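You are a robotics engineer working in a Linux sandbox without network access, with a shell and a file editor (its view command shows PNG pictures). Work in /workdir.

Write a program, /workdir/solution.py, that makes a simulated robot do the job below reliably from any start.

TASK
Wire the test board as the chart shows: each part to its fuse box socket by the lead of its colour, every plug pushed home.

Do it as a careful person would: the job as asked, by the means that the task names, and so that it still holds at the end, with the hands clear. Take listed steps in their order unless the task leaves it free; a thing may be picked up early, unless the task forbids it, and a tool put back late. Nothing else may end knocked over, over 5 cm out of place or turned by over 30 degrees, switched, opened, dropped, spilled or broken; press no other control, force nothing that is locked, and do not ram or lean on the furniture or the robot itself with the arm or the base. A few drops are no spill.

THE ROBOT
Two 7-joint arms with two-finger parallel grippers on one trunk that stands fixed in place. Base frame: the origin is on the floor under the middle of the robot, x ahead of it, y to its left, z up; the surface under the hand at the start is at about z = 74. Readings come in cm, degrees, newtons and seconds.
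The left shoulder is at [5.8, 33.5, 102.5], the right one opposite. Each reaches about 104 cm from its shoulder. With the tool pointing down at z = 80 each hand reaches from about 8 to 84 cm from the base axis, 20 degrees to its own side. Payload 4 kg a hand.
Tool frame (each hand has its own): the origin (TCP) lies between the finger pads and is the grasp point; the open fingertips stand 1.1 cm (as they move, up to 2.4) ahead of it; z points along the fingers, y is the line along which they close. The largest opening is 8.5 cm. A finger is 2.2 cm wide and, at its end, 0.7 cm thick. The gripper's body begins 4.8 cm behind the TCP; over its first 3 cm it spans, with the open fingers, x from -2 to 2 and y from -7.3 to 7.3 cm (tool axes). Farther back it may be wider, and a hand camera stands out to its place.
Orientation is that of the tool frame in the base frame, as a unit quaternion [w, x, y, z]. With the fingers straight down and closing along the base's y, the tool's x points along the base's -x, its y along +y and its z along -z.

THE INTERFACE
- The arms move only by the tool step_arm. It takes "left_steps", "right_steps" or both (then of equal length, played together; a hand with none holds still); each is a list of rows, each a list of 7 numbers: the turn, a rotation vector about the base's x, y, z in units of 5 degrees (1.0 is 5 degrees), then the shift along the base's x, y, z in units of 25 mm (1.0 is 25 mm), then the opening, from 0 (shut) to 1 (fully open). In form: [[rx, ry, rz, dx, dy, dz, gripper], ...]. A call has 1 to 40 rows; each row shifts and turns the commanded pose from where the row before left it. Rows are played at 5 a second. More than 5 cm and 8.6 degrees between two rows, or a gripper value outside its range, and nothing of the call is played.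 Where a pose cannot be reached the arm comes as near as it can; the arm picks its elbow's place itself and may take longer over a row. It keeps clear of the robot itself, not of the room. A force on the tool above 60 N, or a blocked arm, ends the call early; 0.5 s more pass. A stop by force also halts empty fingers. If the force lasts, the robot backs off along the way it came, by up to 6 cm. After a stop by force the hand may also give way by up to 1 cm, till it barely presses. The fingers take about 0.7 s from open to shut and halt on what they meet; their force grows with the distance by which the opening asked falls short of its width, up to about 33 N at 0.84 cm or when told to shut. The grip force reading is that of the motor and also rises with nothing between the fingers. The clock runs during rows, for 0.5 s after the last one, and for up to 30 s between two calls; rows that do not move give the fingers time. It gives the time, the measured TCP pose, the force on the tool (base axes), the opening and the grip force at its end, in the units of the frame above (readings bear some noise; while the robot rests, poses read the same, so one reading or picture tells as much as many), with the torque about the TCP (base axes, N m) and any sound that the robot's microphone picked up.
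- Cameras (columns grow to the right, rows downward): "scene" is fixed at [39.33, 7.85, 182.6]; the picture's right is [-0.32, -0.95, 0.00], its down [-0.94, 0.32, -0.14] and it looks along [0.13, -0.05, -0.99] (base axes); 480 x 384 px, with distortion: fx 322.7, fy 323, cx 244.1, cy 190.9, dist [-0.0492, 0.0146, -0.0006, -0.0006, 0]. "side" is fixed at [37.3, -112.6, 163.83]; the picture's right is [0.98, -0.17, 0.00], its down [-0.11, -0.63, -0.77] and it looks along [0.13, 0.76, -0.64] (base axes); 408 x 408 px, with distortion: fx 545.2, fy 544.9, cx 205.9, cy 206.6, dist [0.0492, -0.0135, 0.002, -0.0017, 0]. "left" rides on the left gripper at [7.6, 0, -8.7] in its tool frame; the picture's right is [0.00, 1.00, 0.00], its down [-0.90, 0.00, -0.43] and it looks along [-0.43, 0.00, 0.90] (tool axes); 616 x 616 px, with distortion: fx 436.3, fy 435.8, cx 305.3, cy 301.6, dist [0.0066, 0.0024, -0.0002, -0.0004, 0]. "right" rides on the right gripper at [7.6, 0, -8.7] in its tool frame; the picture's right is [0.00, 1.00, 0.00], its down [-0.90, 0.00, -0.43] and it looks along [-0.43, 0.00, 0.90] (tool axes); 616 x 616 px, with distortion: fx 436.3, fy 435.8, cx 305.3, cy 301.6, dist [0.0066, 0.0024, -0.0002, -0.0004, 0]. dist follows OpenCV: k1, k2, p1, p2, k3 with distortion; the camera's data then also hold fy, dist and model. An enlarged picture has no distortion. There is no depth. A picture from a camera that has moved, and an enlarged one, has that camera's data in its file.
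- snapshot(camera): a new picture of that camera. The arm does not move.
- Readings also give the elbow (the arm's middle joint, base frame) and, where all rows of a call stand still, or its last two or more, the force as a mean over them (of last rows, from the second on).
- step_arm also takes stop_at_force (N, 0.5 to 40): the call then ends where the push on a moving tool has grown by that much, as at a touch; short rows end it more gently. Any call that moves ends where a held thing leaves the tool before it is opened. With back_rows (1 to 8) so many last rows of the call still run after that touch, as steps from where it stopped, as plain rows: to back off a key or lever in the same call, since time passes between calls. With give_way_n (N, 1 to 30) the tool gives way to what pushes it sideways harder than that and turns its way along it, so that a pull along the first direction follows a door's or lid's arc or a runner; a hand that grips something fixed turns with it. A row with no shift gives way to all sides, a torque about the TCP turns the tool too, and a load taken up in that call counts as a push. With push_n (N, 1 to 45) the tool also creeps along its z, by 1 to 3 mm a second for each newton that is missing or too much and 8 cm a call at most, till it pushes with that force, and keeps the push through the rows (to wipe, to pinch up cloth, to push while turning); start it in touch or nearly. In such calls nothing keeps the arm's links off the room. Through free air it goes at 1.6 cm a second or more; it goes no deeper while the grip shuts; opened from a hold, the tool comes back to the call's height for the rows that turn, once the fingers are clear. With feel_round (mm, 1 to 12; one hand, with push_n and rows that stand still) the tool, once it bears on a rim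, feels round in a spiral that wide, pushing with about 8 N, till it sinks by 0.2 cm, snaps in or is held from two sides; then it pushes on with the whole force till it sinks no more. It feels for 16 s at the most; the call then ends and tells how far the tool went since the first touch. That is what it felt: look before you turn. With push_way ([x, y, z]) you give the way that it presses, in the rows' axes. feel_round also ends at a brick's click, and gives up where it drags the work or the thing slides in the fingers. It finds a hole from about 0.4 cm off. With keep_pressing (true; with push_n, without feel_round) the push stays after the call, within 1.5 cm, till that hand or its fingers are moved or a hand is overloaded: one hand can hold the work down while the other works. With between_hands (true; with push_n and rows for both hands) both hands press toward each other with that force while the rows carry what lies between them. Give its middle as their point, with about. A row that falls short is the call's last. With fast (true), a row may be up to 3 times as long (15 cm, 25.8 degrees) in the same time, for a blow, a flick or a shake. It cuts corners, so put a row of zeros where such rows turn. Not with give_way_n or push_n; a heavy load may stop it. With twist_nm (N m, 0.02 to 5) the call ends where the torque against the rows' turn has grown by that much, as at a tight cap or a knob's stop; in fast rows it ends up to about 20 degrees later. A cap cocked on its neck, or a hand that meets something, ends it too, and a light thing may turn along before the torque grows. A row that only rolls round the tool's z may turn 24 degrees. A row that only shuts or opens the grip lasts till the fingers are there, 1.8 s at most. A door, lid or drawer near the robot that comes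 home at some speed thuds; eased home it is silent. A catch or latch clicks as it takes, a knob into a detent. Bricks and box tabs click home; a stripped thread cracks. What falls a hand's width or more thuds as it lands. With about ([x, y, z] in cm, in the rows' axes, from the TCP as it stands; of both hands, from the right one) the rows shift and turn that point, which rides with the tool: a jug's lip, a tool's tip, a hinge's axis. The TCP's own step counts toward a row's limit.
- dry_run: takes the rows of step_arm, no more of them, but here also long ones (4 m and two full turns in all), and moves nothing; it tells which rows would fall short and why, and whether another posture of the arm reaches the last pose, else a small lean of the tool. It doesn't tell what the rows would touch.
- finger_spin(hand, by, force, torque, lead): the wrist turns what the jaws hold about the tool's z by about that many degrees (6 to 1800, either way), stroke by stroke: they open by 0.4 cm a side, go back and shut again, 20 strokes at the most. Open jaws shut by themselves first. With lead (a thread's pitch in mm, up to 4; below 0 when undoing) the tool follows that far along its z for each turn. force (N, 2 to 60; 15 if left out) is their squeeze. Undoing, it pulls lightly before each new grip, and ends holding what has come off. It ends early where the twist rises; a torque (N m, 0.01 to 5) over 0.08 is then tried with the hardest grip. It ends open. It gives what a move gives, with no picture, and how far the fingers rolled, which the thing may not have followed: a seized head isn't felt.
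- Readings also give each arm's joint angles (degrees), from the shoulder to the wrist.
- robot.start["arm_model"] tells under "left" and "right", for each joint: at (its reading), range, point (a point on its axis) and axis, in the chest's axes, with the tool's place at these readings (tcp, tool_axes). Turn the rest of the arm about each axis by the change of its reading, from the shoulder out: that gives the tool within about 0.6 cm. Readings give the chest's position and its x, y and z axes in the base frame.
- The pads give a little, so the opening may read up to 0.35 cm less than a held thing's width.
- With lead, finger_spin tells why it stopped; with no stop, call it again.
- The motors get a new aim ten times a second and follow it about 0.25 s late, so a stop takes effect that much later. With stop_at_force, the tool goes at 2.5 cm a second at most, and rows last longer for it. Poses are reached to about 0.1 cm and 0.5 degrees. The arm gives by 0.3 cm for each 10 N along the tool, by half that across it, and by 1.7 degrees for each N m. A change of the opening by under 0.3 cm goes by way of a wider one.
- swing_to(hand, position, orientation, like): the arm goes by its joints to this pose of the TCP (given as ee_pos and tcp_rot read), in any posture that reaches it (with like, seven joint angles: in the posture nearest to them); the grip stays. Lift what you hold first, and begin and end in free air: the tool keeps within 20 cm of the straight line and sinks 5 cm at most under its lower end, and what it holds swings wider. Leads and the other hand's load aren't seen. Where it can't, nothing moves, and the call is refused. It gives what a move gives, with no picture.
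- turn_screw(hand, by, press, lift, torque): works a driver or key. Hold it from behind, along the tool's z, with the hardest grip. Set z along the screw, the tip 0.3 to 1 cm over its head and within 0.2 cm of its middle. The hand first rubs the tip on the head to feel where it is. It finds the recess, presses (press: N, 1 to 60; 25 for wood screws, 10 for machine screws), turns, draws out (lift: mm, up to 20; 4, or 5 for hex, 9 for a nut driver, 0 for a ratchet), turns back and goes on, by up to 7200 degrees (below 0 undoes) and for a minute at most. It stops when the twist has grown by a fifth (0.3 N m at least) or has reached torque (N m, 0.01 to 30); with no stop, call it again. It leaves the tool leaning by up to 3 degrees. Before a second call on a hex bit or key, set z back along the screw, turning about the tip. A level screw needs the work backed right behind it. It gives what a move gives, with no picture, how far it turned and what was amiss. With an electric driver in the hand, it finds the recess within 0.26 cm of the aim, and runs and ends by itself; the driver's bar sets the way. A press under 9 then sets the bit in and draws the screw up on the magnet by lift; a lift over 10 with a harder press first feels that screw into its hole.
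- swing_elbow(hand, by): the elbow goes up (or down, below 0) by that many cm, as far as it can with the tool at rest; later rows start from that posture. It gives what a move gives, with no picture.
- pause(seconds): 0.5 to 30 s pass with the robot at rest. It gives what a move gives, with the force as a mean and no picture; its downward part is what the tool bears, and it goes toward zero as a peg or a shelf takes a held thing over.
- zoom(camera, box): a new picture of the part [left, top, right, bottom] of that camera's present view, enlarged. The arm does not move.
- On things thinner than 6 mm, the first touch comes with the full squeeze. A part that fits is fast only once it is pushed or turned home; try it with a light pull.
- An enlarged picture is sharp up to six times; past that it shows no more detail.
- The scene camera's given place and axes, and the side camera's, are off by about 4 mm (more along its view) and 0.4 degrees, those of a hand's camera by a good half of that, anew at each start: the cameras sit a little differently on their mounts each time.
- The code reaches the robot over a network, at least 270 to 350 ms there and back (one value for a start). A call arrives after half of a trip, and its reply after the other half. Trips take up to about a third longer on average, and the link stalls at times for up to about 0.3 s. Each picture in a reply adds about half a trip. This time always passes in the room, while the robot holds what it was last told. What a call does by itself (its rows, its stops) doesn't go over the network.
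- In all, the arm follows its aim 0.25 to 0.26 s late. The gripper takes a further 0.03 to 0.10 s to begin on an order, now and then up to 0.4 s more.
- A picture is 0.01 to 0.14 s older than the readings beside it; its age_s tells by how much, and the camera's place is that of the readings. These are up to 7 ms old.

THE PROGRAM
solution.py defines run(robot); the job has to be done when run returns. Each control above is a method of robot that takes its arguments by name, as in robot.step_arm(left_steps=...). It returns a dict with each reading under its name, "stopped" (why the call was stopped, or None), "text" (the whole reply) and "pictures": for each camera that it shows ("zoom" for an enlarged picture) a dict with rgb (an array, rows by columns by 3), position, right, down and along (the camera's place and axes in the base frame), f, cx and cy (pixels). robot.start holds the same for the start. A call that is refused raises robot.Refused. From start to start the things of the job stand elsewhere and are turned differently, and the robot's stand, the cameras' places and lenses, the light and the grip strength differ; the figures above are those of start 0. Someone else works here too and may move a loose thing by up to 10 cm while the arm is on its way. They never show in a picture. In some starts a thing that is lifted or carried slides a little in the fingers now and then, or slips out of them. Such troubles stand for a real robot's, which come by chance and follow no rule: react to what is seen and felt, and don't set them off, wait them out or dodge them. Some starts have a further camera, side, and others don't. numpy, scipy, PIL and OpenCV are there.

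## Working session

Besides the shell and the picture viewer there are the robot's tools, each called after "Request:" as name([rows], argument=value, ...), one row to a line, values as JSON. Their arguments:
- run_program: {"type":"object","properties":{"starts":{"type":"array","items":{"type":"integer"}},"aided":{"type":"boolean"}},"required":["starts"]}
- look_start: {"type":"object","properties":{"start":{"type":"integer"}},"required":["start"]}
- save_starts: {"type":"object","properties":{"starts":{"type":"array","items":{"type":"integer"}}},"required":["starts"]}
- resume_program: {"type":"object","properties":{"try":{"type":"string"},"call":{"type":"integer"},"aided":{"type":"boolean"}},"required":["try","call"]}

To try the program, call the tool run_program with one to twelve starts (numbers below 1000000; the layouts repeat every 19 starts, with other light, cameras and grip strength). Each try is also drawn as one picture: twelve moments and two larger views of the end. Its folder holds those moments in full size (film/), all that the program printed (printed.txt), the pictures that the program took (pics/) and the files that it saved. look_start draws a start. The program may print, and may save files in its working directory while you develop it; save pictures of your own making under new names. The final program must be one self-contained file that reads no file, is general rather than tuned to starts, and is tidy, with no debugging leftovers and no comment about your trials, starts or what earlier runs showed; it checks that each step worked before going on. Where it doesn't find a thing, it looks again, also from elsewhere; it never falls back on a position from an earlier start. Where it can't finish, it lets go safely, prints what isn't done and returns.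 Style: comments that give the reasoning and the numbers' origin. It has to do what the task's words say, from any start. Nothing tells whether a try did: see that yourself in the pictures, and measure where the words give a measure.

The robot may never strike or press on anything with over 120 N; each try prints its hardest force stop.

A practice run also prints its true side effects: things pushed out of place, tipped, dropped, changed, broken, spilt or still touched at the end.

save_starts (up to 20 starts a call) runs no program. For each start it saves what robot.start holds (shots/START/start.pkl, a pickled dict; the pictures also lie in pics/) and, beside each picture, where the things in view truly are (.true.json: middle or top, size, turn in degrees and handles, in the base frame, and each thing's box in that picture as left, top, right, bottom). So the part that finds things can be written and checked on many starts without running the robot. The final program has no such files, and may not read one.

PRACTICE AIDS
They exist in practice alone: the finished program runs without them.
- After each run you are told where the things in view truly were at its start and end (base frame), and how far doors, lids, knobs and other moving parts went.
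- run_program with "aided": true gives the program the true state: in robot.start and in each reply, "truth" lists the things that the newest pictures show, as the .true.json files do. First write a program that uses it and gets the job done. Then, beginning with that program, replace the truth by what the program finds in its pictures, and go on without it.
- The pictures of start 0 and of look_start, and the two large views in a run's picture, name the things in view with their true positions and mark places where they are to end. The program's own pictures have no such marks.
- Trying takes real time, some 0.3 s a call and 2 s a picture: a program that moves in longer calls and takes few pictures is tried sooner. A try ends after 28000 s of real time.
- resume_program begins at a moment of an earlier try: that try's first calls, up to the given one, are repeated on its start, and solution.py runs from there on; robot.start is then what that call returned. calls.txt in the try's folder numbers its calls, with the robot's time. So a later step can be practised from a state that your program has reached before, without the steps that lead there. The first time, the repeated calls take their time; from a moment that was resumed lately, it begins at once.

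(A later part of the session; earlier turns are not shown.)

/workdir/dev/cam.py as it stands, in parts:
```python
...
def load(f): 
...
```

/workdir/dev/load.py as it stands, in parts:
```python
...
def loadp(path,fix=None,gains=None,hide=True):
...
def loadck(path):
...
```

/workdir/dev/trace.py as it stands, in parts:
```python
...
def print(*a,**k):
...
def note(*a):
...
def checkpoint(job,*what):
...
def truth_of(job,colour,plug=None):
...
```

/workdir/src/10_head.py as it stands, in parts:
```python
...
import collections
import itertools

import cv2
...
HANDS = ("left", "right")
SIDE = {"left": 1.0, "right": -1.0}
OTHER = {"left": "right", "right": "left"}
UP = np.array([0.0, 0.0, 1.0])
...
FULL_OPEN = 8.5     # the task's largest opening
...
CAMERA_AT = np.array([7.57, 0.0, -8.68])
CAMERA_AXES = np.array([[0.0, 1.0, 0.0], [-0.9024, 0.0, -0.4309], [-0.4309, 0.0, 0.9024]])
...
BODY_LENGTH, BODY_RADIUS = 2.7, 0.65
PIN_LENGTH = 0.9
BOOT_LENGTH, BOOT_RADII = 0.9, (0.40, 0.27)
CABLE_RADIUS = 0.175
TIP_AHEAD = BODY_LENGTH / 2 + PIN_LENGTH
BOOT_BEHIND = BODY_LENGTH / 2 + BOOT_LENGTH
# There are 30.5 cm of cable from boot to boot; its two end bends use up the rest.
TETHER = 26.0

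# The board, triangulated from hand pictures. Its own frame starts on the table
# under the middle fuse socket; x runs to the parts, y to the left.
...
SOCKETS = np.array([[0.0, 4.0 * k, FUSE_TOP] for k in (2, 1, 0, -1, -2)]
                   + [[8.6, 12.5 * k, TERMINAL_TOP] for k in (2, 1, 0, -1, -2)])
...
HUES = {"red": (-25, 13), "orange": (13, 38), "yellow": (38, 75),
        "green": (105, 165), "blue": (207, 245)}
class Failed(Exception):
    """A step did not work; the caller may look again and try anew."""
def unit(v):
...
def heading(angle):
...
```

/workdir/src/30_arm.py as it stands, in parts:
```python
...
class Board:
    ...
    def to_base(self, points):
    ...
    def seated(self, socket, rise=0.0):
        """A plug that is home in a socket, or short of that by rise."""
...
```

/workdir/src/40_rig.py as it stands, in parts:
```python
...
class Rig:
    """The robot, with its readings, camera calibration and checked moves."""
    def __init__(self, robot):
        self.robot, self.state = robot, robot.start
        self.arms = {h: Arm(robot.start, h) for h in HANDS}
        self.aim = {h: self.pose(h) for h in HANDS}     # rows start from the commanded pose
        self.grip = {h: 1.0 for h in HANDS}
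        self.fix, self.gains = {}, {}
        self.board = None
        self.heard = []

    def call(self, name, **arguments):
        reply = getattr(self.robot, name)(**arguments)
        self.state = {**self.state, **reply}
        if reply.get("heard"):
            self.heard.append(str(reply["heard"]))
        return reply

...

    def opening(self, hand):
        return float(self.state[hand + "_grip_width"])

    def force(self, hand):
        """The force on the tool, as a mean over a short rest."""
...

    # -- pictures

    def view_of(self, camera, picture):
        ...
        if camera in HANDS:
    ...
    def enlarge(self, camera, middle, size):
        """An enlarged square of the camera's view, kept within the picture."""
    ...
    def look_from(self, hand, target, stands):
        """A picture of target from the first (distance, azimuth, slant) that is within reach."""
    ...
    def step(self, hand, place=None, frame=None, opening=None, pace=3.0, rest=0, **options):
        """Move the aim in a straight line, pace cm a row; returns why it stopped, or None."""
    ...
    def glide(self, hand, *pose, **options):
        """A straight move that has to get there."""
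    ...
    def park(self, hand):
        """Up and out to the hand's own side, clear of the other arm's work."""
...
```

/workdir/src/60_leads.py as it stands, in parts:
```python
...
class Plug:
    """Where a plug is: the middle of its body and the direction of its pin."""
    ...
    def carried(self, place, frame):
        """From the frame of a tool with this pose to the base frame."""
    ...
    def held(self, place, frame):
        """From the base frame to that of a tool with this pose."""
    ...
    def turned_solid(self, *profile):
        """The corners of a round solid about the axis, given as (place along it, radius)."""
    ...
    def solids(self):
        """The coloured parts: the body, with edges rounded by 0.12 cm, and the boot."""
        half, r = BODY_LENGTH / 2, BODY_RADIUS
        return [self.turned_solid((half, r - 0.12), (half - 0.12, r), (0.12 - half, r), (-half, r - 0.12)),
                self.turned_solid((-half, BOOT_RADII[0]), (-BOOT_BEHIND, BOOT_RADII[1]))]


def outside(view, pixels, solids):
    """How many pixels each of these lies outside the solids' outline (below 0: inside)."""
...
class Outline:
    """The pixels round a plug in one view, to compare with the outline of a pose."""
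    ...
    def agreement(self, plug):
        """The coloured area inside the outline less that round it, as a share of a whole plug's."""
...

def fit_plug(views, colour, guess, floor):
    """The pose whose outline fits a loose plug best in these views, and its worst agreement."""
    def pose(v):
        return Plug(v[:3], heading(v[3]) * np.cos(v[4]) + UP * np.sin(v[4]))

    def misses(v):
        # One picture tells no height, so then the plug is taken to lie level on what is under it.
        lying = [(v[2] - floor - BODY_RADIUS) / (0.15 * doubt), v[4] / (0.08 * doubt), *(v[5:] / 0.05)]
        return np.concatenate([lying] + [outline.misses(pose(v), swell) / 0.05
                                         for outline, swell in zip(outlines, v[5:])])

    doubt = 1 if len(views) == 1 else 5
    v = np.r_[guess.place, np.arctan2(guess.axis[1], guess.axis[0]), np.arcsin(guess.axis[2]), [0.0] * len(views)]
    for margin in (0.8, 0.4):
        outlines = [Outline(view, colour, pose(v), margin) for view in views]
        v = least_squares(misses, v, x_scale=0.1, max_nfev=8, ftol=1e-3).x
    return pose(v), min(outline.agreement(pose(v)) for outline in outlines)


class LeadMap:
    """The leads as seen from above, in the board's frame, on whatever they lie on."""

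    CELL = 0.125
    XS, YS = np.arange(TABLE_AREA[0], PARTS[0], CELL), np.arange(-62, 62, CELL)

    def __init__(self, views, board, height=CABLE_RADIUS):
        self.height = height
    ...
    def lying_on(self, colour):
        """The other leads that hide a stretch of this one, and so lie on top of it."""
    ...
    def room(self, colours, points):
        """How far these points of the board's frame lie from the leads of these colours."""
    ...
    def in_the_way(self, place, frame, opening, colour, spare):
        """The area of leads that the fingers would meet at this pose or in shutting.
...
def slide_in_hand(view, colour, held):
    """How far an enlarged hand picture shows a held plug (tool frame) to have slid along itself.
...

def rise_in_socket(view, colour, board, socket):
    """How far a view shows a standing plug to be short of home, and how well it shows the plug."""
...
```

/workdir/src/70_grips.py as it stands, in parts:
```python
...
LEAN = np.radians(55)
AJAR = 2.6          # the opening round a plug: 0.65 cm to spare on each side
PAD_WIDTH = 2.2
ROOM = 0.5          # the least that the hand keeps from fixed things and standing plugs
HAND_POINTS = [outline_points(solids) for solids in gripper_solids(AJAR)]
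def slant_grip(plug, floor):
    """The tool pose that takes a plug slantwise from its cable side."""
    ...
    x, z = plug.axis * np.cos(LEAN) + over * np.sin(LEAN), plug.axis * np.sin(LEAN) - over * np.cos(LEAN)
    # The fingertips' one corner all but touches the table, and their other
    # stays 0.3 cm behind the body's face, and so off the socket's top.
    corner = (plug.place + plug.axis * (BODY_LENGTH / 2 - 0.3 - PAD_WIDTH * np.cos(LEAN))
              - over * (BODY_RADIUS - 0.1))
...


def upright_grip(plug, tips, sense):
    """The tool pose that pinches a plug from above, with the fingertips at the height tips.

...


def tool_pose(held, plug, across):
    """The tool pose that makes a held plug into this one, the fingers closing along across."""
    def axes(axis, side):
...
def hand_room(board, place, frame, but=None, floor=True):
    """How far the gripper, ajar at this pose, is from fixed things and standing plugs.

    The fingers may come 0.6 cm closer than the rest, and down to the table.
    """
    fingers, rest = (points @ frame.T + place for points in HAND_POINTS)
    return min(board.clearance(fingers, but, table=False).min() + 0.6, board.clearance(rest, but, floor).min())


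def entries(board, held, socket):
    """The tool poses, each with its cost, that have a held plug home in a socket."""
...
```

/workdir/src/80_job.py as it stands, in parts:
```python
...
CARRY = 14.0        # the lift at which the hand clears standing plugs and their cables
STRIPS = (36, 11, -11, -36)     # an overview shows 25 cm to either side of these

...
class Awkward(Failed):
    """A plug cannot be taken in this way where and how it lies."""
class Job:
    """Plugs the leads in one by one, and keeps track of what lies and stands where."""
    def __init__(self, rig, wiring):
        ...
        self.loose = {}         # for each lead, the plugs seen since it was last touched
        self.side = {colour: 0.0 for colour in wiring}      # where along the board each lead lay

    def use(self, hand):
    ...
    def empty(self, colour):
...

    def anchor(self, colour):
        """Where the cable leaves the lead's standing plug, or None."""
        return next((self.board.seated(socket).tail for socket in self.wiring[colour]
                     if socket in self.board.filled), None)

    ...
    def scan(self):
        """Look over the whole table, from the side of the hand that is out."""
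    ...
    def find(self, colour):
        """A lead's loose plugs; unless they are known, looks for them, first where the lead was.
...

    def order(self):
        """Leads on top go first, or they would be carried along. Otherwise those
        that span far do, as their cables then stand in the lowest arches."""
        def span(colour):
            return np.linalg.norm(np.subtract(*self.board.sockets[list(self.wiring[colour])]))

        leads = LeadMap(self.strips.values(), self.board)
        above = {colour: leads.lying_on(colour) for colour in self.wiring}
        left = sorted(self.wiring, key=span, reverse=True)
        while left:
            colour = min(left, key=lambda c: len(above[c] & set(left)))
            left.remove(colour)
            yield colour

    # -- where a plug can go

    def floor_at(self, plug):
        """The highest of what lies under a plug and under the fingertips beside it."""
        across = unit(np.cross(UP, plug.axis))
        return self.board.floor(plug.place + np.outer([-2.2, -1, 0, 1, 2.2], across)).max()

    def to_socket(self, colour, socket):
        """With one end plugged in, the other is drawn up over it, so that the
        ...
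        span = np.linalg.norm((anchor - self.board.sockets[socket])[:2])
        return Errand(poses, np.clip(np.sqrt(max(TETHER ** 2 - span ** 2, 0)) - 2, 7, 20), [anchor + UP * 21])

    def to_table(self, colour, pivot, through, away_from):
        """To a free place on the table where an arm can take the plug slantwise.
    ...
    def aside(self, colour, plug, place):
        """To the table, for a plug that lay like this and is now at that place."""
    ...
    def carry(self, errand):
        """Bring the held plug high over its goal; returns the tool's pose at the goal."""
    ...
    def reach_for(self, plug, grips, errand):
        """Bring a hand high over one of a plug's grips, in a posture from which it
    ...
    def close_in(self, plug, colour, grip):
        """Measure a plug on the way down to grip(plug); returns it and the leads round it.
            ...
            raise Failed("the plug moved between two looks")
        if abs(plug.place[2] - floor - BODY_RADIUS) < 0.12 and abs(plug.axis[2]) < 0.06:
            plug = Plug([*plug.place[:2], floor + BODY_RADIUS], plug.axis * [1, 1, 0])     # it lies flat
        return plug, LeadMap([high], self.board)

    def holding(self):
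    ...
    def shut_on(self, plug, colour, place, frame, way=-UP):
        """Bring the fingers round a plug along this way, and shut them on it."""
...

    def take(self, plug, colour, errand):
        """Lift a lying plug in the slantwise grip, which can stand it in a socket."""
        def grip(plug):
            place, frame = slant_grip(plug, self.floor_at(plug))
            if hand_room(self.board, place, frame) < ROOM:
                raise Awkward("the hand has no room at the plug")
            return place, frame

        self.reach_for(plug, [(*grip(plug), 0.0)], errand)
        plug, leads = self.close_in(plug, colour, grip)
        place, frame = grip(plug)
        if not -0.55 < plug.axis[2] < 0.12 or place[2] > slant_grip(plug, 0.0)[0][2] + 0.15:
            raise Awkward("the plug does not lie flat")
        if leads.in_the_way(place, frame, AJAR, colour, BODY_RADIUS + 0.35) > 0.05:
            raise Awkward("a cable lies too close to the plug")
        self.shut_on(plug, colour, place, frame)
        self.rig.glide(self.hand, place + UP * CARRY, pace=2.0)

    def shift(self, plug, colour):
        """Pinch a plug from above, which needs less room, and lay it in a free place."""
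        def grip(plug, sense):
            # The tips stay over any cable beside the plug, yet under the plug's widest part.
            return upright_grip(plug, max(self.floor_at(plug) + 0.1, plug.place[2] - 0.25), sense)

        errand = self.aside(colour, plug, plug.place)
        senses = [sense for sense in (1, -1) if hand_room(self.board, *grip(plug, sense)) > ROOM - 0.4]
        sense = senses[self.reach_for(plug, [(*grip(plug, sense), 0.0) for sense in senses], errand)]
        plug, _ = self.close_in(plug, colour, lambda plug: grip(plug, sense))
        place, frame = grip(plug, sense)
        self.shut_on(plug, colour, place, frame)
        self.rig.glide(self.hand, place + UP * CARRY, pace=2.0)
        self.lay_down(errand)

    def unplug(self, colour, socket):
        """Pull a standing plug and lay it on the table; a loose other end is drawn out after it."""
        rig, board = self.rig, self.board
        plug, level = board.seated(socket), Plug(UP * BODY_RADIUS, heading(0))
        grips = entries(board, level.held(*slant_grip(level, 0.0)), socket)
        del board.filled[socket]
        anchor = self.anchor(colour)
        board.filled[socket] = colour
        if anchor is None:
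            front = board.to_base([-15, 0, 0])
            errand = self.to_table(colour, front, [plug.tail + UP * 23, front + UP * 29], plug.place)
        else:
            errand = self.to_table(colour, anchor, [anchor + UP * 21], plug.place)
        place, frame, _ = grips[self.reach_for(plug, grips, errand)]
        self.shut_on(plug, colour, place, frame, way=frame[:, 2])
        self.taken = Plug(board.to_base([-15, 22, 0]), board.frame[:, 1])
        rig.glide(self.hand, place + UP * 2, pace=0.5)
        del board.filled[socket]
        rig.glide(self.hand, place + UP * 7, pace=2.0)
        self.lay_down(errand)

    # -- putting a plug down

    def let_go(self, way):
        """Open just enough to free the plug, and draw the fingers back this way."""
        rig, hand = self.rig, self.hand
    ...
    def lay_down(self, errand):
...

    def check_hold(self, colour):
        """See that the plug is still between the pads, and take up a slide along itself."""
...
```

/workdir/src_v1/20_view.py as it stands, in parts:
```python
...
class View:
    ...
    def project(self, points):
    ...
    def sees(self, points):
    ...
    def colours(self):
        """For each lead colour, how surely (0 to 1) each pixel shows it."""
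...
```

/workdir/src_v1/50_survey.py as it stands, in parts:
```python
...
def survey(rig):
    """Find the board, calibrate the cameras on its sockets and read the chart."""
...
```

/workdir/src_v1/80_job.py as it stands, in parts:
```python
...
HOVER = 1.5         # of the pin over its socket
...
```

```bash
cd /workdir && cp -r src src_v2 && python3 - <<'EOF'
import re
p='src/60_leads.py'; s=open(p).read()
old=s[s.index('def fit_plug('):s.index('class LeadMap')]
new='''def fit_plug(views, colour, guess, floor):
    """The pose whose outline fits a loose plug best in these views, and its worst agreement."""
    def pose(v):
        return Plug(v[:3], heading(v[3]) * np.cos(v[4]) + UP * np.sin(v[4]))

    def afloat(v):
        """How far the body is over the floor, level or with its tail lifted by the cable."""
        return v[2] - floor - (EDGE + (BODY_RADIUS - EDGE) * np.cos(v[4])
                               + (BODY_LENGTH / 2 - EDGE) * abs(np.sin(v[4])))

    def misses(v):
        return np.concatenate([np.r_[afloat(v), v[4:]] / doubt]
                              + [outline.misses(pose(v), swell) / 0.05 for outline, swell in zip(outlines, v[5:])])

    # One picture tells no height, so then the plug is taken to lie level on what is under it.
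    doubt = np.r_[(0.15, 0.08) if len(views) == 1 else (0.75, 0.4), [0.05] * len(views)]
    v = np.r_[guess.place, np.arctan2(guess.axis[1], guess.axis[0]), np.arcsin(guess.axis[2]), [0.0] * len(views)]
    for margin in (0.8, 0.4):
        outlines = [Outline(view, colour, pose(v), margin) for view in views]
        v = least_squares(misses, v, x_scale=0.1, max_nfev=8, ftol=1e-3).x
        if len(views) > 1 and afloat(v) < CABLE_RADIUS:
            doubt[0] = 0.003    # no cable fits under it, so it rests on the floor
    return pose(v), min(outline.agreement(pose(v)) for outline in outlines)


'''
s=s.replace(old,new)
s=s.replace('''the body, with edges rounded by 0.12 cm, and the boot."""''','''the body and the boot."""''')
s=s.replace("self.turned_solid((half, r - 0.12), (half - 0.12, r), (0.12 - half, r), (-half, r - 0.12))","self.turned_solid((half, r - EDGE), (half - EDGE, r), (EDGE - half, r), (-half, r - EDGE))")
open(p,'w').write(s)
p='src/10_head.py'; s=open(p).read()
s=s.replace("PIN_LENGTH = 0.9\n","EDGE = 0.12         # the rounding of the body's edges\nPIN_LENGTH = 0.9\n")
open(p,'w').write(s)
EOF
cat > v/t3.py <<'EOF'
exec(open('/workdir/dev/load.py').read())
import re,sys
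rows=[]
for s in range(8):
    run=f'runs/013_start{s}'; job,_=loadck(sorted(glob.glob(run+'/ck*.pkl'))[0]); snaps=[]
    for l in open(run+'/trace.txt'):
        m=re.match(r' *#(\d+) .*snaps',l)
        if m: snaps.append(int(m[1]))
        m=re.match(r' *== checkpoint \d+ (\w+)',l)
        if m: colour=m[1]
        m=re.match(r' *plug \[(.*?)\] \[(.*?)\]',l)
        if m:
            place,axis=[np.array(x.split(),float) for x in m.groups()]
            vs=[loadp(f'{run}/p{n:03d}.pkl',job.rig.fix,job.rig.gains) for n in snaps[-3:]]
            floor=job.board.floor(place)
            t0=time.time(); g=Plug([*place[:2],floor+.65],axis*[1,1,0]); p,a=fit_plug(vs,colour,g,floor); dt=time.time()-t0
            tr=vs[-1].truth; tr=tr['things'] if isinstance(tr,dict) else tr
            t=min([t for t in tr if t['name']==colour+' bullet plug'],key=lambda t:np.linalg.norm(t['centre']-place))
            def err(place,axis):
                d=t['centre']-place-.07*axis; h=unit(axis*[1,1,0]); return [d@h,d@np.cross(UP,h),d[2],90-t['tilt']+np.degrees(np.arcsin(axis[2]))]
            rows.append([90-t['tilt']]+err(place,axis)+err(p.place,p.axis)+[a,dt])
r=np.array(rows); np.save('v/r3.npy',r)
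for name,k in (('flat',abs(r[:,0])<2),('tilted',abs(r[:,0])>=2)):
    print(name,k.sum(),'\n',r[k].mean(0),'\n',r[k].std(0),'\n',abs(r[k]).max(0))
print(r[abs(r[:,0])>=2])
EOF
python3 v/t3.py
```

```text
flat 146 
 [ 0.01 -0.03  0.01  0.05  0.08 -0.02  0.01 -0.   -0.02  1.04  0.64] 
 [0.08 0.05 0.04 0.07 0.84 0.05 0.04 0.06 0.43 0.05 0.11] 
 [1.   0.16 0.1  0.28 2.29 0.17 0.1  0.27 2.45 1.12 0.93]
tilted 26 
 [13.19 -0.03  0.    0.04  1.42 -0.03  0.    0.04  1.54  0.95  0.65] 
 [8.69 0.05 0.04 0.06 1.44 0.05 0.04 0.06 1.61 0.08 0.1 ] 
 [25.    0.12  0.08  0.21  3.34  0.12  0.08  0.27  4.03  1.07  0.84]
[[11.    0.    0.04  0.03 -0.54 -0.    0.04  0.01  0.22  0.98  0.68]
 [ 4.   -0.03  0.03  0.08  0.56 -0.04  0.03  0.16 -3.01  1.02  0.77]
 [24.    0.    0.03 -0.03  2.28 -0.01  0.03 -0.01  1.48  0.8   0.81]
 [24.    0.    0.01 -0.    2.9   0.01  0.01  0.01  2.38  0.92  0.69]
 [23.   -0.05 -0.03  0.03  2.51 -0.05 -0.02  0.03  2.53  0.92  0.71]
 [13.   -0.07 -0.    0.02  1.46 -0.06  0.01  0.    2.52  1.04  0.59]
 [21.    0.03 -0.06  0.03  2.94  0.04 -0.05 -0.01  4.03  0.98  0.6 ]
 [25.   -0.03 -0.04 -0.03  2.67 -0.04 -0.04 -0.01  1.65  0.8   0.74]
 [12.    0.02 -0.05 -0.04  0.46  0.01 -0.05  0.   -1.14  0.99  0.59]
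 [ 3.   -0.1   0.04  0.07  1.85 -0.1   0.05  0.05  2.79  1.02  0.51]
 [ 3.    0.01  0.06  0.09 -1.59  0.    0.06  0.03  1.79  0.93  0.48]
 [-3.   -0.06 -0.    0.21 -0.71 -0.07  0.    0.27  0.77  0.99  0.51]
 [-3.   -0.04  0.03  0.11 -0.71 -0.04  0.03  0.11 -0.78  0.97  0.52]
 [ 9.   -0.12 -0.01 -0.02  0.95 -0.12 -0.01 -0.02  0.77  1.03  0.71]
 [ 9.   -0.08  0.03 -0.02  2.11 -0.08  0.03 -0.02  2.29  0.96  0.69]
 [14.   -0.03 -0.02  0.09  2.46 -0.02 -0.02  0.06  3.99  0.89  0.59]
 [ 2.   -0.11  0.08  0.1   0.28 -0.1   0.07  0.05  2.01  1.05  0.6 ]
 [24.   -0.08 -0.06  0.02  2.28 -0.08 -0.06  0.04  1.15  0.95  0.6 ]
 [11.    0.03  0.05 -0.03 -1.12  0.03  0.05 -0.04 -0.76  1.    0.66]
 [14.   -0.06  0.08 -0.04  1.88 -0.05  0.08 -0.04  2.23  0.88  0.56]
 [24.    0.04 -0.07  0.05  2.9   0.04 -0.07  0.05  2.68  0.78  0.78]
 [11.   -0.06 -0.02  0.05  0.05 -0.05 -0.02  0.02  0.9   0.95  0.7 ]
 [24.    0.04 -0.01 -0.03  2.9   0.02 -0.    0.01  1.48  0.81  0.84]
 [11.    0.01 -0.04  0.1   2.37  0.02 -0.04  0.07  3.61  1.07  0.5 ]
 [22.    0.02  0.02  0.    3.34  0.01  0.02  0.05  1.43  0.97  0.75]
 [11.    0.01 -0.03  0.09  2.37  0.03 -0.03  0.07  3.1   0.91  0.73]]
```

```bash
cd /workdir && python3 -c "
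import numpy as np; np.set_printoptions(precision=2,suppress=True,linewidth=200)
r=np.load('v/r3.npy'); print(r[abs(r[:,7])>.14])"; grep -h "^ *plug" runs/013_start*/trace.txt | awk '{print}' | grep -E "0\.(2[0-9])\] tilt" | cut -c1-150
```

```text
[[ 4.   -0.03  0.03  0.08  0.56 -0.04  0.03  0.16 -3.01  1.02  0.77]
 [-3.   -0.06 -0.    0.21 -0.71 -0.07  0.    0.27  0.77  0.99  0.51]
 [ 0.   -0.    0.03  0.19  0.   -0.01  0.03  0.16 -0.03  1.05  0.57]
 [ 0.    0.01  0.03  0.28  0.    0.01  0.03  0.27  0.01  1.07  0.62]]
    plug [43.21 25.79 74.79] [-0.75  0.66  0.04] over floor 0.79 agreement 1.00 TRUE-mine [ 0.04 -0.04  0.21] tilt 93 mine 88
    plug [38.77  3.35 74.42] [-0.55  0.84  0.  ] over floor 0.39 agreement 1.07 TRUE-mine [-0.03 -0.01  0.28] tilt 90 mine 90
```

```bash
cd /workdir && python3 - <<'EOF'
p='src/60_leads.py'; s=open(p).read()
s=s.replace("""            doubt[0] = 0.003    # no cable fits under it, so it rests on the floor
""","""            v[2] -= afloat(v)   # no cable fits under it, so it rests on the floor
            doubt[0] = 0.01
""").replace("else (0.75, 0.4)","else (0.75, 0.6)")
open(p,'w').write(s)
EOF
python3 v/t3.py | head -8
```

```text
flat 146 
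 [ 0.01 -0.03  0.01  0.05  0.08 -0.02  0.01 -0.03  0.03  1.03  0.58] 
 [0.08 0.05 0.04 0.07 0.84 0.05 0.04 0.05 0.36 0.05 0.12] 
 [1.   0.16 0.1  0.28 2.29 0.14 0.1  0.12 2.31 1.1  0.96]
tilted 26 
 [13.19 -0.03  0.    0.04  1.42 -0.03  0.    0.04  1.53  0.95  0.63] 
 [8.69 0.05 0.04 0.06 1.44 0.05 0.04 0.06 1.59 0.08 0.15] 
 [25.    0.12  0.08  0.21  3.34  0.12  0.08  0.27  4.    1.07  0.99]
```

```bash
cd /workdir && python3 - <<'EOF'
p='src/70_grips.py'; s=open(p).read()
s=s.replace("""ROOM = 0.5 ""","""FACE_GAP = 0.55     # from a held plug's face back to the fingertips: a cable fits under them at a socket
ROOM = 0.5 """)
s=s.replace("""    # The fingertips' one corner all but touches the table, and their other
    # stays 0.3 cm behind the body's face, and so off the socket's top.
    corner = (plug.place + plug.axis * (BODY_LENGTH / 2 - 0.3 - PAD_WIDTH * np.cos(LEAN))""",
"""    # The fingertips' one corner all but touches the table; their other stays behind the body's face.
    corner = (plug.place + plug.axis * (BODY_LENGTH / 2 - FACE_GAP - PAD_WIDTH * np.cos(LEAN))""")
s=s.replace("may come 0.6 cm closer","may come 0.3 cm closer").replace("table=False).min() + 0.6","table=False).min() + 0.3")
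open(p,'w').write(s)

p='src/60_leads.py'; s=open(p).read()
s=s.replace('''def rise_in_socket(''','''def cable_over(view, socket, plug):
    """The area of cable that a view shows between a socket and the face of a plug that hovers over it."""
    pixels = np.mgrid[0:view.rgb.shape[1]:4, 0:view.rgb.shape[0]:4].reshape(2, -1).T
    scale = view.focal[0] / ((socket - view.place) @ view.axes[2])
    gap = Plug(socket, UP).turned_solid((0.0, BODY_RADIUS + 0.25), (PIN_LENGTH + 0.3, BODY_RADIUS + 0.25))
    # The bare pin mirrors the plug, and the plug may sit a little lower than it is thought to.
    own = [plug.turned_solid((TIP_AHEAD, 0.25), (0.0, 0.25)),
           plug.turned_solid((BODY_LENGTH / 2 + 0.25, BODY_RADIUS + 0.1), (0.0, BODY_RADIUS + 0.1))]
    columns, rows = pixels[(outside(view, pixels, [gap]) < 0) & (outside(view, pixels, own) > 0)].T
    return (sum(view.colours().values())[rows, columns] > 0.6).sum() * (4 / scale) ** 2


def rise_in_socket(''')
open(p,'w').write(s)

p='src/80_job.py'; s=open(p).read()
s=s.replace("""        self.side = {colour""","""        self.proud = set()      # sockets with a plug that stands in them but is not home
        self.side = {colour""")

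a=s.index("    def order(self):"); b=s.index("    # -- where a plug can go")
s=s[:a]+'''    def order(self):
        """Leads on top go first, or they would be carried along. Otherwise a lead waits
        for those whose sockets its cable is to cross, and for those nearer to the board."""
        def crossed(colour):
            line = np.linspace(*self.board.sockets[list(self.wiring[colour])], 30)
            return {other for other, pair in self.wiring.items() if other != colour
                    and min(np.linalg.norm(line - self.board.sockets[k], axis=1).min() for k in pair) < CROSS}

        leads = LeadMap(self.strips.values(), self.board)
        above = {colour: leads.lying_on(colour) for colour in self.wiring}
        depth = {colour: leads.XS @ mask.sum(1) / max(mask.sum(), 1) for colour, mask in leads.masks.items()}
        left = set(self.wiring)
        while left:
            colour = min(left, key=lambda c: (len(above[c] & left), len(crossed(c) & left), -depth[c]))
            left.remove(colour)
            yield colour

'''+s[b:]
s=s.replace("STRIPS = (36","CROSS = 2.0\nSTRIPS = (36")
s=s.replace("[-2.2, -1, 0, 1, 2.2]","[-2.1, -1, 0, 1, 2.1]")
s=s.replace("anchor + UP * 21","anchor + UP * DRAWN_UP").replace("CROSS = 2.0\n","CROSS = 2.0\nDRAWN_UP = 19.0     # over a lead's standing plug; the rest of the cable goes in bends\n")
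s=s.replace("7, 20), [anchor","7, DRAWN_UP), [anchor")

s=s.replace('''        if abs(plug.place[2] - floor - BODY_RADIUS) < 0.12 and abs(plug.axis[2]) < 0.06:
            plug = Plug([*plug.place[:2], floor + BODY_RADIUS], plug.axis * [1, 1, 0])     # it lies flat
''','')

a=s.index("    def take(self"); b=s.index("    def shift(self")
s=s[:a]+'''    def take(self, plug, colour, errand):
        """Lift a lying plug in the slantwise grip, which can stand it in a socket."""
        def grip(plug):
            place, frame = slant_grip(plug, self.floor_at(plug))
            if hand_room(self.board, place, frame) < ROOM or place[2] > slant_grip(plug, 0.0)[0][2] + 0.15:
                raise Awkward("the hand has no room at the plug")
            return place, frame

        self.reach_for(plug, [(*grip(plug), 0.0)], errand)
        plug, leads = self.close_in(plug, colour, grip)
        place, frame = grip(plug)
        if not -0.55 < plug.axis[2] < 0.12:
            raise Awkward("the plug lies too steeply")
        if leads.in_the_way(place, frame, AJAR, colour, BODY_RADIUS + 0.35) > 0.05:
            raise Awkward("a cable lies too close to the plug")
        self.shut_on(plug, colour, place, frame)
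        self.rig.glide(self.hand, place + UP * CARRY, pace=2.0)

'''+s[b:]

a=s.index("    def shift(self"); b=s.index("    # -- putting a plug down")
s=s[:a]+'''    def shift(self, plug, colour):
        """Pinch a plug from above, which needs less room, and lay it in a free place."""
        def grip(plug, sense):
            # The tips stay over any cable beside the plug, yet under the plug's widest part.
            tips = max(self.floor_at(plug) + 0.1, plug.place[2] - 0.25)
            place, frame = upright_grip(plug, tips, sense)
            if tips > plug.place[2] or hand_room(self.board, place, frame) < ROOM:
                raise Awkward("the fingers have no room at the plug")
            return place, frame

        errand, senses = self.aside(colour, plug, plug.place), []
        for sense in (1, -1):
            with contextlib.suppress(Awkward):
                senses.append((sense, (*grip(plug, sense), 0.0)))
        sense = senses[self.reach_for(plug, [pose for _, pose in senses], errand)][0]
        plug, _ = self.close_in(plug, colour, lambda plug: grip(plug, sense))
        place, frame = grip(plug, sense)
        self.shut_on(plug, colour, place, frame)
        self.rig.glide(self.hand, place + UP * CARRY, pace=2.0)
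        self.lay_down(errand)

    def unplug(self, colour, socket):
        """Pull a standing plug and lay it on the table; a loose other end is lifted out after it."""
        rig, board = self.rig, self.board
        plug, grips = board.seated(socket), entries(board, IN_SLANT_GRIP, socket)
        anchor = self.anchor(colour, but=socket)
        if anchor is None:
            front = board.to_base([-15, 0, 0])
            errand = self.to_table(colour, front, [plug.tail + UP * 28, front + UP * LEAD_LENGTH], plug.place)
        else:
            errand = self.to_table(colour, anchor, [anchor + UP * DRAWN_UP], plug.place)
        place, frame, _ = grips[self.reach_for(plug, grips, errand)]
        self.shut_on(plug, colour, place, frame, way=frame[:, 2])
        self.taken = Plug(board.to_base([-15, 22, 0]), board.frame[:, 1])
        del board.filled[socket]
        self.proud.discard(socket)
        rig.glide(self.hand, place + UP * 2, pace=0.5)
        rig.glide(self.hand, place + UP * 7, pace=2.0)
        self.lay_down(errand)

'''+s[b:]
s=s.replace('''    def anchor(self, colour):''','''    def anchor(self, colour, but=None):''').replace('''                     if socket in self.board.filled), None)''','''                     if socket in self.board.filled and socket != but), None)''')

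a=s.index("    def check_hold(self")
s=s[:a]+'''    # -- pushing a plug home

    def close_up(self):
        """An enlarged picture of the held plug and of what lies just ahead of its pin."""
        if not self.holding():
            raise Failed("the plug has left the fingers")
        picture = self.rig.robot.start["pictures"][self.hand]
        x, y, z = CAMERA_AXES @ (self.held.place + self.held.axis * 0.5 - CAMERA_AT)
        return self.rig.enlarge(self.hand, np.array([x, y]) / z * picture["f"] + [picture["cx"], picture["cy"]], 240)

    def check_hold(self, colour):
        """See that the plug is still between the pads, and near enough to where it was gripped."""
        slide, agreement = slide_in_hand(self.close_up(), colour, self.held)
        note('in hand %.2f %.2f' % (slide, agreement), truth_of(self, colour))
        if agreement > 0.6 and abs(slide) > FACE_GAP - 0.1:
            self.held = Plug(self.held.place + slide * self.held.axis, self.held.axis)
            raise Failed("the plug has slid in the fingers")

    def clear_socket(self, socket, home, frame):
        """Get cables out from under the hovering plug; returns whether none shows there any more.

        Coming down anew beside the socket sheds a cable that the plug has pressed
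        down, and a low round of the pin rakes away one that lies there.
        """
        def clear():
            view = self.close_up()
            area = cable_over(view, self.board.sockets[socket], self.held.carried(*view.tool))
            note('cable %.2f' % area, 'SHOW %d' % rig.ncall if area > 0.03 else '')
            return area < 0.1

        def beside(angle, most):
            """A place of the tool off to one side, as far out as the hand has room."""
            places = home + UP * (PIN_LENGTH + 0.12) + np.arange(0, most, 0.2)[:, None] * heading(angle)
            return [places[0], *itertools.takewhile(
                lambda place: hand_room(self.board, place, frame, socket) > ROOM, places)][-1]

        rig, hand = self.rig, self.hand
        for angle in np.arctan2(frame[1, 2], frame[0, 2]) + np.radians([180, 90, 270, 0]):
            if clear():
                return True
            stand = beside(angle, 3.1)
            for place in (home + UP * 9, stand + UP * 8, stand + UP * 0.6):
                rig.glide(hand, place)
            for around in angle + np.radians(np.arange(0, 361, 60)):
                rig.glide(hand, beside(around, 1.7), pace=0.45, stop_at_force=8)
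            rig.glide(hand, home + UP * (PIN_LENGTH + HOVER))
        return clear()

    def press(self, force, rows=8, **options):
        """Press the held plug straight down with this force, in newtons."""
        self.rig.call("step_arm", **{self.hand + "_steps": [[0.0] * 7] * rows},
                      push_n=force, push_way=[0, 0, -1], **options)
        self.rig.aim[self.hand] = self.rig.pose(self.hand)

    def push_home(self, colour, socket, home, frame):
        """Push the held plug, which is high over its socket, home to the tool pose given."""
        rig, hand = self.rig, self.hand
        rig.glide(hand, home + UP * (PIN_LENGTH + 1.5), frame, pace=2.0)
        self.check_hold(colour)
        rig.glide(hand, home + UP * (PIN_LENGTH + HOVER))
        clear = self.clear_socket(socket, home, frame)
        # The socket's catch takes about 11 N to pass, and more under a side load.
        snaps = rig.heard["snap"]
        self.press(14, rows=3, feel_round=4)
        note('tip', rig.pose(hand)[0] - home)
        if rig.heard["snap"] == snaps and clear and rig.pose(hand)[0][2] < home[2] + 0.65:
            self.press(20)
        if rig.heard["snap"] == snaps:
            rig.step(hand, home + UP * 7, pace=1.5)
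            raise Failed("the plug did not snap home")
        self.board.filled[socket] = colour
        # A plug that went in askew rights itself when let go; a second press then seats it fully.
        self.held = None
        rig.glide(hand, opening=AJAR, rest=1)
        rig.glide(hand, tool_pose(IN_SLANT_GRIP, self.board.seated(socket), frame[:, 1])[0] + UP * 0.1)
        rig.glide(hand, opening=0, rest=1)
        if self.holding():
            self.press(15)
        self.let_go(-7 * frame[:, 2])

    def plug_in(self, plug, colour):
        socket = self.empty(colour)[0]
        errand = self.to_socket(colour, socket)
        self.take(plug, colour, errand)
        self.check_hold(colour)
        self.push_home(colour, socket, *self.carry(errand))

    # -- one lead, and all of them

    def advance(self, colour, tried):
        """Plug in one end of a lead or, if it lies badly for that, lay it better.

        tried holds the ways and places that have had their turn; each gets two.
        Returns False if nothing is left to try.
        """
        def fresh(way, place):
            return sum(w == way and np.linalg.norm(p - place) < 1 for w, p in tried) < 2

        for socket in self.proud & set(self.wiring[colour]):
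            self.unplug(colour, socket)
            return True
        for plug, way in itertools.product(self.find(colour), (self.plug_in, self.shift)):
            if fresh(way, plug.place):
                tried.append((way, plug.place))
                try:
                    way(plug, colour)
                    return True
                except Awkward as trouble:
                    print(f"{colour} lead: {trouble}")
                    tried.append((way, plug.place))
                    self.rise()
        # A loose end that cannot be seen or taken comes out with the end that is plugged in.
        for socket in set(self.wiring[colour]) & set(self.board.filled):
            if not any(way == self.unplug for way, _ in tried):
                tried.append((self.unplug, self.board.sockets[socket]))
                self.unplug(colour, socket)
                return True
        return False

    def recover(self, colour):
        """After a failed step: lay down what is still held, and get the hand clear."""
        rig, hand = self.rig, self.hand
        if self.held is not None and self.holding():
            place = rig.pose(hand)[0]
            rig.step(hand, place + UP * max(0.0, self.board.origin[2] + 13 - place[2]))
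            try:
                return self.lay_down(self.aside(colour, self.taken, place))
            except Failed as trouble:
                print(f"{colour} lead: {trouble}")
        self.let_go(UP * 3)

    def done(self, colour):
        return all(socket in self.board.filled and socket not in self.proud for socket in self.wiring[colour])

    def wire(self, colour):
        """Work on a lead till both its plugs are home, or till it had better wait for the others."""
        tried = []
        for _ in range(10):
            if self.done(colour):
                return
            checkpoint(self, colour)
            pops = self.rig.heard["pop"]
            try:
                if not self.advance(colour, tried):
                    return
            except Failed as trouble:
                print(f"{colour} lead: {trouble}")
                self.recover(colour)
            if self.rig.heard["pop"] > pops:    # some plug has come out
                self.review()

    def review(self):
        """Look closely at all sockets and correct what is thought to stand in them.

        Returns the sockets that no look showed clearly.
        """
        rig, board = self.rig, self.board
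        unsure = {socket: colour for colour, pair in self.wiring.items() for socket in pair}
        for y, azimuth in ((0, 0), (19, 0), (-19, 0), (-8, 35), (8, -35), (22, -30), (-22, 30)):
            if not any(abs(SOCKETS[socket, 1] - y) < 14 for socket in unsure):
                continue
            target = board.to_base([5, y, 4])
            try:
                if target[1] * SIDE[self.hand] < -10 or azimuth * SIDE[self.hand] > 0:
                    self.use(OTHER[self.hand])
                view = rig.look_from(self.hand, target, [(32, azimuth, 48), (34, azimuth - 15 * SIDE[self.hand], 40)])
            except Failed:
                continue
            note('SHOW', rig.ncall) if (y, azimuth) == (0, 0) else 0
            for socket, colour in list(unsure.items()):
                plug = board.seated(socket, PIN_LENGTH / 2)
                if abs(SOCKETS[socket, 1] - y) < 14 and view.sees(np.vstack(plug.solids())).all():
                    rise, agreement = rise_in_socket(rig.enlarge(self.hand, view.project(plug.place), 120),
                                                     colour, board, socket)
                    note('socket', socket, 'rise %.2f agreement %.2f' % (rise, agreement))
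                    if agreement > 0.6:
                        # A plug that has not passed the catch stands 0.45 cm high.
                        if rise > 0.3 or socket not in board.filled:
                            self.proud.add(socket)
                        board.filled[socket] = unsure.pop(socket)
                    elif agreement < 0.25:
                        board.filled.pop(socket, None)
                        self.proud.discard(socket)
                        del unsure[socket]
        return set(unsure)

    def work(self):
        """Wire all leads; those that had to wait or have come loose get further rounds."""
        self.scan()
        order = list(self.order())
        print("wiring in the order", ", ".join(order))
        for _ in range(4):
            for colour in order:
                self.wire(colour)
            checkpoint(self, 'end')
            unseen = self.review()
            if all(self.done(colour) for colour in order):
                break
            self.scan()
        for socket in unseen & set(self.board.filled):
            print(f"a {self.board.filled[socket]} plug snapped home, but no picture confirms it")


def run(robot):
    rig, job = Rig(robot), None
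    for _ in range(3):      # a failure outside one lead's work starts the looking anew
        try:
            job = job or Job(rig, survey(rig))
            job.work()
            break
        except Failed as trouble:
            print(trouble)
    for hand in HANDS:
        try:
            rig.step(hand, opening=FULL_OPEN)
            rig.park(hand)
        except Failed as trouble:
            print(trouble)
    missing = [colour for colour in HUES if job is None or not job.done(colour)]
    print(f"not wired: {', '.join(missing)}" if missing else "all five leads are wired")
'''
s=s.replace("CROSS = 2.0\n","CROSS = 2.0\nHOVER = 0.35        # the pin's tip over the socket's top before the push\n")
open(p,'w').write(s)

p='src/40_rig.py'; s=open(p).read()
s=s.replace("self.heard = []","self.heard = collections.Counter()").replace("""        if reply.get("heard"):
            self.heard.append(str(reply["heard"]))
""","""        self.heard.update(re.findall(r"[a-z]+", str(reply.get("heard", ""))))
""")
a=s.index("    def force(self"); b=s.index("    # -- pictures")
s=s[:a]+s[b:]
open(p,'w').write(s)
p='src/10_head.py'; s=open(p).read()
s=s.replace("import itertools\n","import contextlib\nimport itertools\nimport re\n")
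s=s.replace("TETHER = 26.0\n","TETHER = 26.0\nLEAD_LENGTH = 30.5 + 2 * (TIP_AHEAD + BOOT_BEHIND)\n")
open(p,'w').write(s)
p='src/70_grips.py'; s=open(p).read()
s=s.replace('''def upright_grip(''','''LEVEL_PLUG = Plug(UP * BODY_RADIUS, heading(0))
IN_SLANT_GRIP = LEVEL_PLUG.held(*slant_grip(LEVEL_PLUG, 0.0))


def upright_grip(''')
open(p,'w').write(s)
EOF
grep -h "pop\|thud\|click" runs/013_start*/trace.txt | cut -c1-200 | head -20; grep -h "heard" -r runs/013_start5/calls.txt | head -3; cat > dev/e6.py <<'EOF'
import traceback
_run=run
def run(robot):
    try: _run(robot)
    except Exception as e:
        note(traceback.format_exc()); print('CRASH',repr(e)[:200])
EOF
dev/build.sh dev/trace.py dev/e6.py
```

```text
       #658 t=1493.7 step_  R [51.96, -11.56, 82.56] J [-35, 72, -78, 102, -126, -45, 38] w 1.28 F [-0.3, -0.4, -0.5]  pop 
       #96 t=236.4 step_  L [56.39, -1.33, 82.41] J [-15, 67, -68, 96, -116, -32, 5] w 1.27 F [0.3, 0.1, 0.1]  pop 
       #171 t=427.7 step_  L [56.39, -1.35, 82.48] J [-15, 67, -68, 96, -114, -33, 4] w 1.26 F [-0.3, 0.2, 0.8]  pop 
       #249 t=619.8 step_  L [56.48, -1.28, 82.53] J [-15, 67, -68, 96, -116, -32, 5] w 1.28 F [0.0, 1.1, 1.8]  pop 
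       #680 t=1553.3 step_  L [55.28, -3.36, 82.57] J [21, 64, -60, 89, 94, 80, 58] w 1.27 F [0.2, -0.2, 0.1]  pop 
       #523 t=1142.4 swing  L [44.88, -25.71, 88.99] J [7, 77, -76, 76, -144, -35, -120] w 1.28 F [-0.3, -0.1, 0.0] dJ 1  pop 
```

```bash
cd /workdir && python3 - <<'EOF'
p='src/40_rig.py'; s=open(p).read()
s=s.replace("self.heard = collections.Counter()",'self.heard = ""         # all sounds so far').replace("""        self.heard.update(re.findall(r"[a-z]+", str(reply.get("heard", ""))))
""","""        self.heard += str(reply.get("heard", ""))
""")
open(p,'w').write(s)
p='src/10_head.py'; s=open(p).read(); s=s.replace("import re\n",""); open(p,'w').write(s)
p='src/80_job.py'; s=open(p).read()
s=s.replace('rig.heard["snap"]','rig.heard.count("snap")').replace('rig.heard["pop"]','rig.heard.count("pop")'); open(p,'w').write(s)
EOF
cat > v/t4.py <<'EOF'
exec(open('/workdir/dev/load.py').read())
job,_=loadck(sorted(glob.glob('runs/013_start5/ck*.pkl'))[0]); b=job.board
for s in range(8):
    job,_=loadck(sorted(glob.glob(f'runs/013_start{s}/ck*.pkl'))[0]); print(list(job.order()))
for k in range(10):
    b.filled={j:'red' for j in range(10) if j!=k}
    print(k,[(round(np.degrees(np.arctan2(f[1,2],f[0,2]))),round(c,1)) for p,f,c in entries(b,IN_SLANT_GRIP,k)])
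EOF
python3 v/t4.py; dev/build.sh dev/trace.py dev/e6.py
```

```text
['yellow', 'green', 'blue', 'red', 'orange']
['yellow', 'green', 'red', 'blue', 'orange']
['green', 'blue', 'yellow', 'red', 'orange']
['red', 'yellow', 'green', 'blue', 'orange']
['yellow', 'red', 'green', 'blue', 'orange']
['green', 'yellow', 'blue', 'red', 'orange']
['green', 'yellow', 'red', 'orange', 'blue']
['red', 'green', 'yellow', 'orange', 'blue']
0 [(-90, np.float64(0.4)), (-75, 0.0), (-60, np.float64(0.0)), (-45, np.float64(0.2)), (-30, np.float64(0.4)), (-15, np.float64(0.7)), (0, np.float64(1.2)), (90, np.float64(5.7))]
1 [(-90, np.float64(2.0)), (0, np.float64(2.1)), (90, np.float64(4.2))]
2 [(-90, np.float64(2.7)), (0, np.float64(2.3)), (90, np.float64(2.7))]
3 [(-90, np.float64(4.2)), (0, np.float64(2.1)), (90, np.float64(2.0))]
4 [(-90, np.float64(5.7)), (0, np.float64(1.2)), (15, np.float64(0.7)), (30, np.float64(0.4)), (45, np.float64(0.2)), (60, np.float64(0.0)), (75, 0.0), (90, np.float64(0.4))]
5 [(-60, 0.0), (-45, 0.0), (-30, 0.0), (-15, 0.0), (0, 0.0), (15, 0.0), (30, np.float64(0.1)), (45, np.float64(0.7)), (60, np.float64(0.9))]
6 [(-60, np.float64(0.2)), (-45, np.float64(0.7)), (-30, np.float64(0.8)), (-15, np.float64(1.3)), (0, np.float64(1.5)), (15, np.float64(1.2)), (30, np.float64(2.0))]
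7 [(-60, np.float64(2.8)), (-45, np.float64(4.3)), (-30, np.float64(3.9)), (-15, np.float64(3.8)), (0, np.float64(4.2)), (15, np.float64(3.8)), (30, np.float64(3.9)), (45, np.float64(4.3)), (60, np.float64(2.8))]
8 [(-30, np.float64(2.0)), (-15, np.float64(1.2)), (0, np.float64(1.5)), (15, np.float64(1.3)), (30, np.float64(0.8)), (45, np.float64(0.7)), (60, np.float64(0.2))]
9 [(-60, np.float64(0.9)), (-45, np.float64(0.7)), (-30, np.float64(0.1)), (-15, 0.0), (0, 0.0), (15, 0.0), (30, 0.0), (45, 0.0), (60, 0.0)]
```

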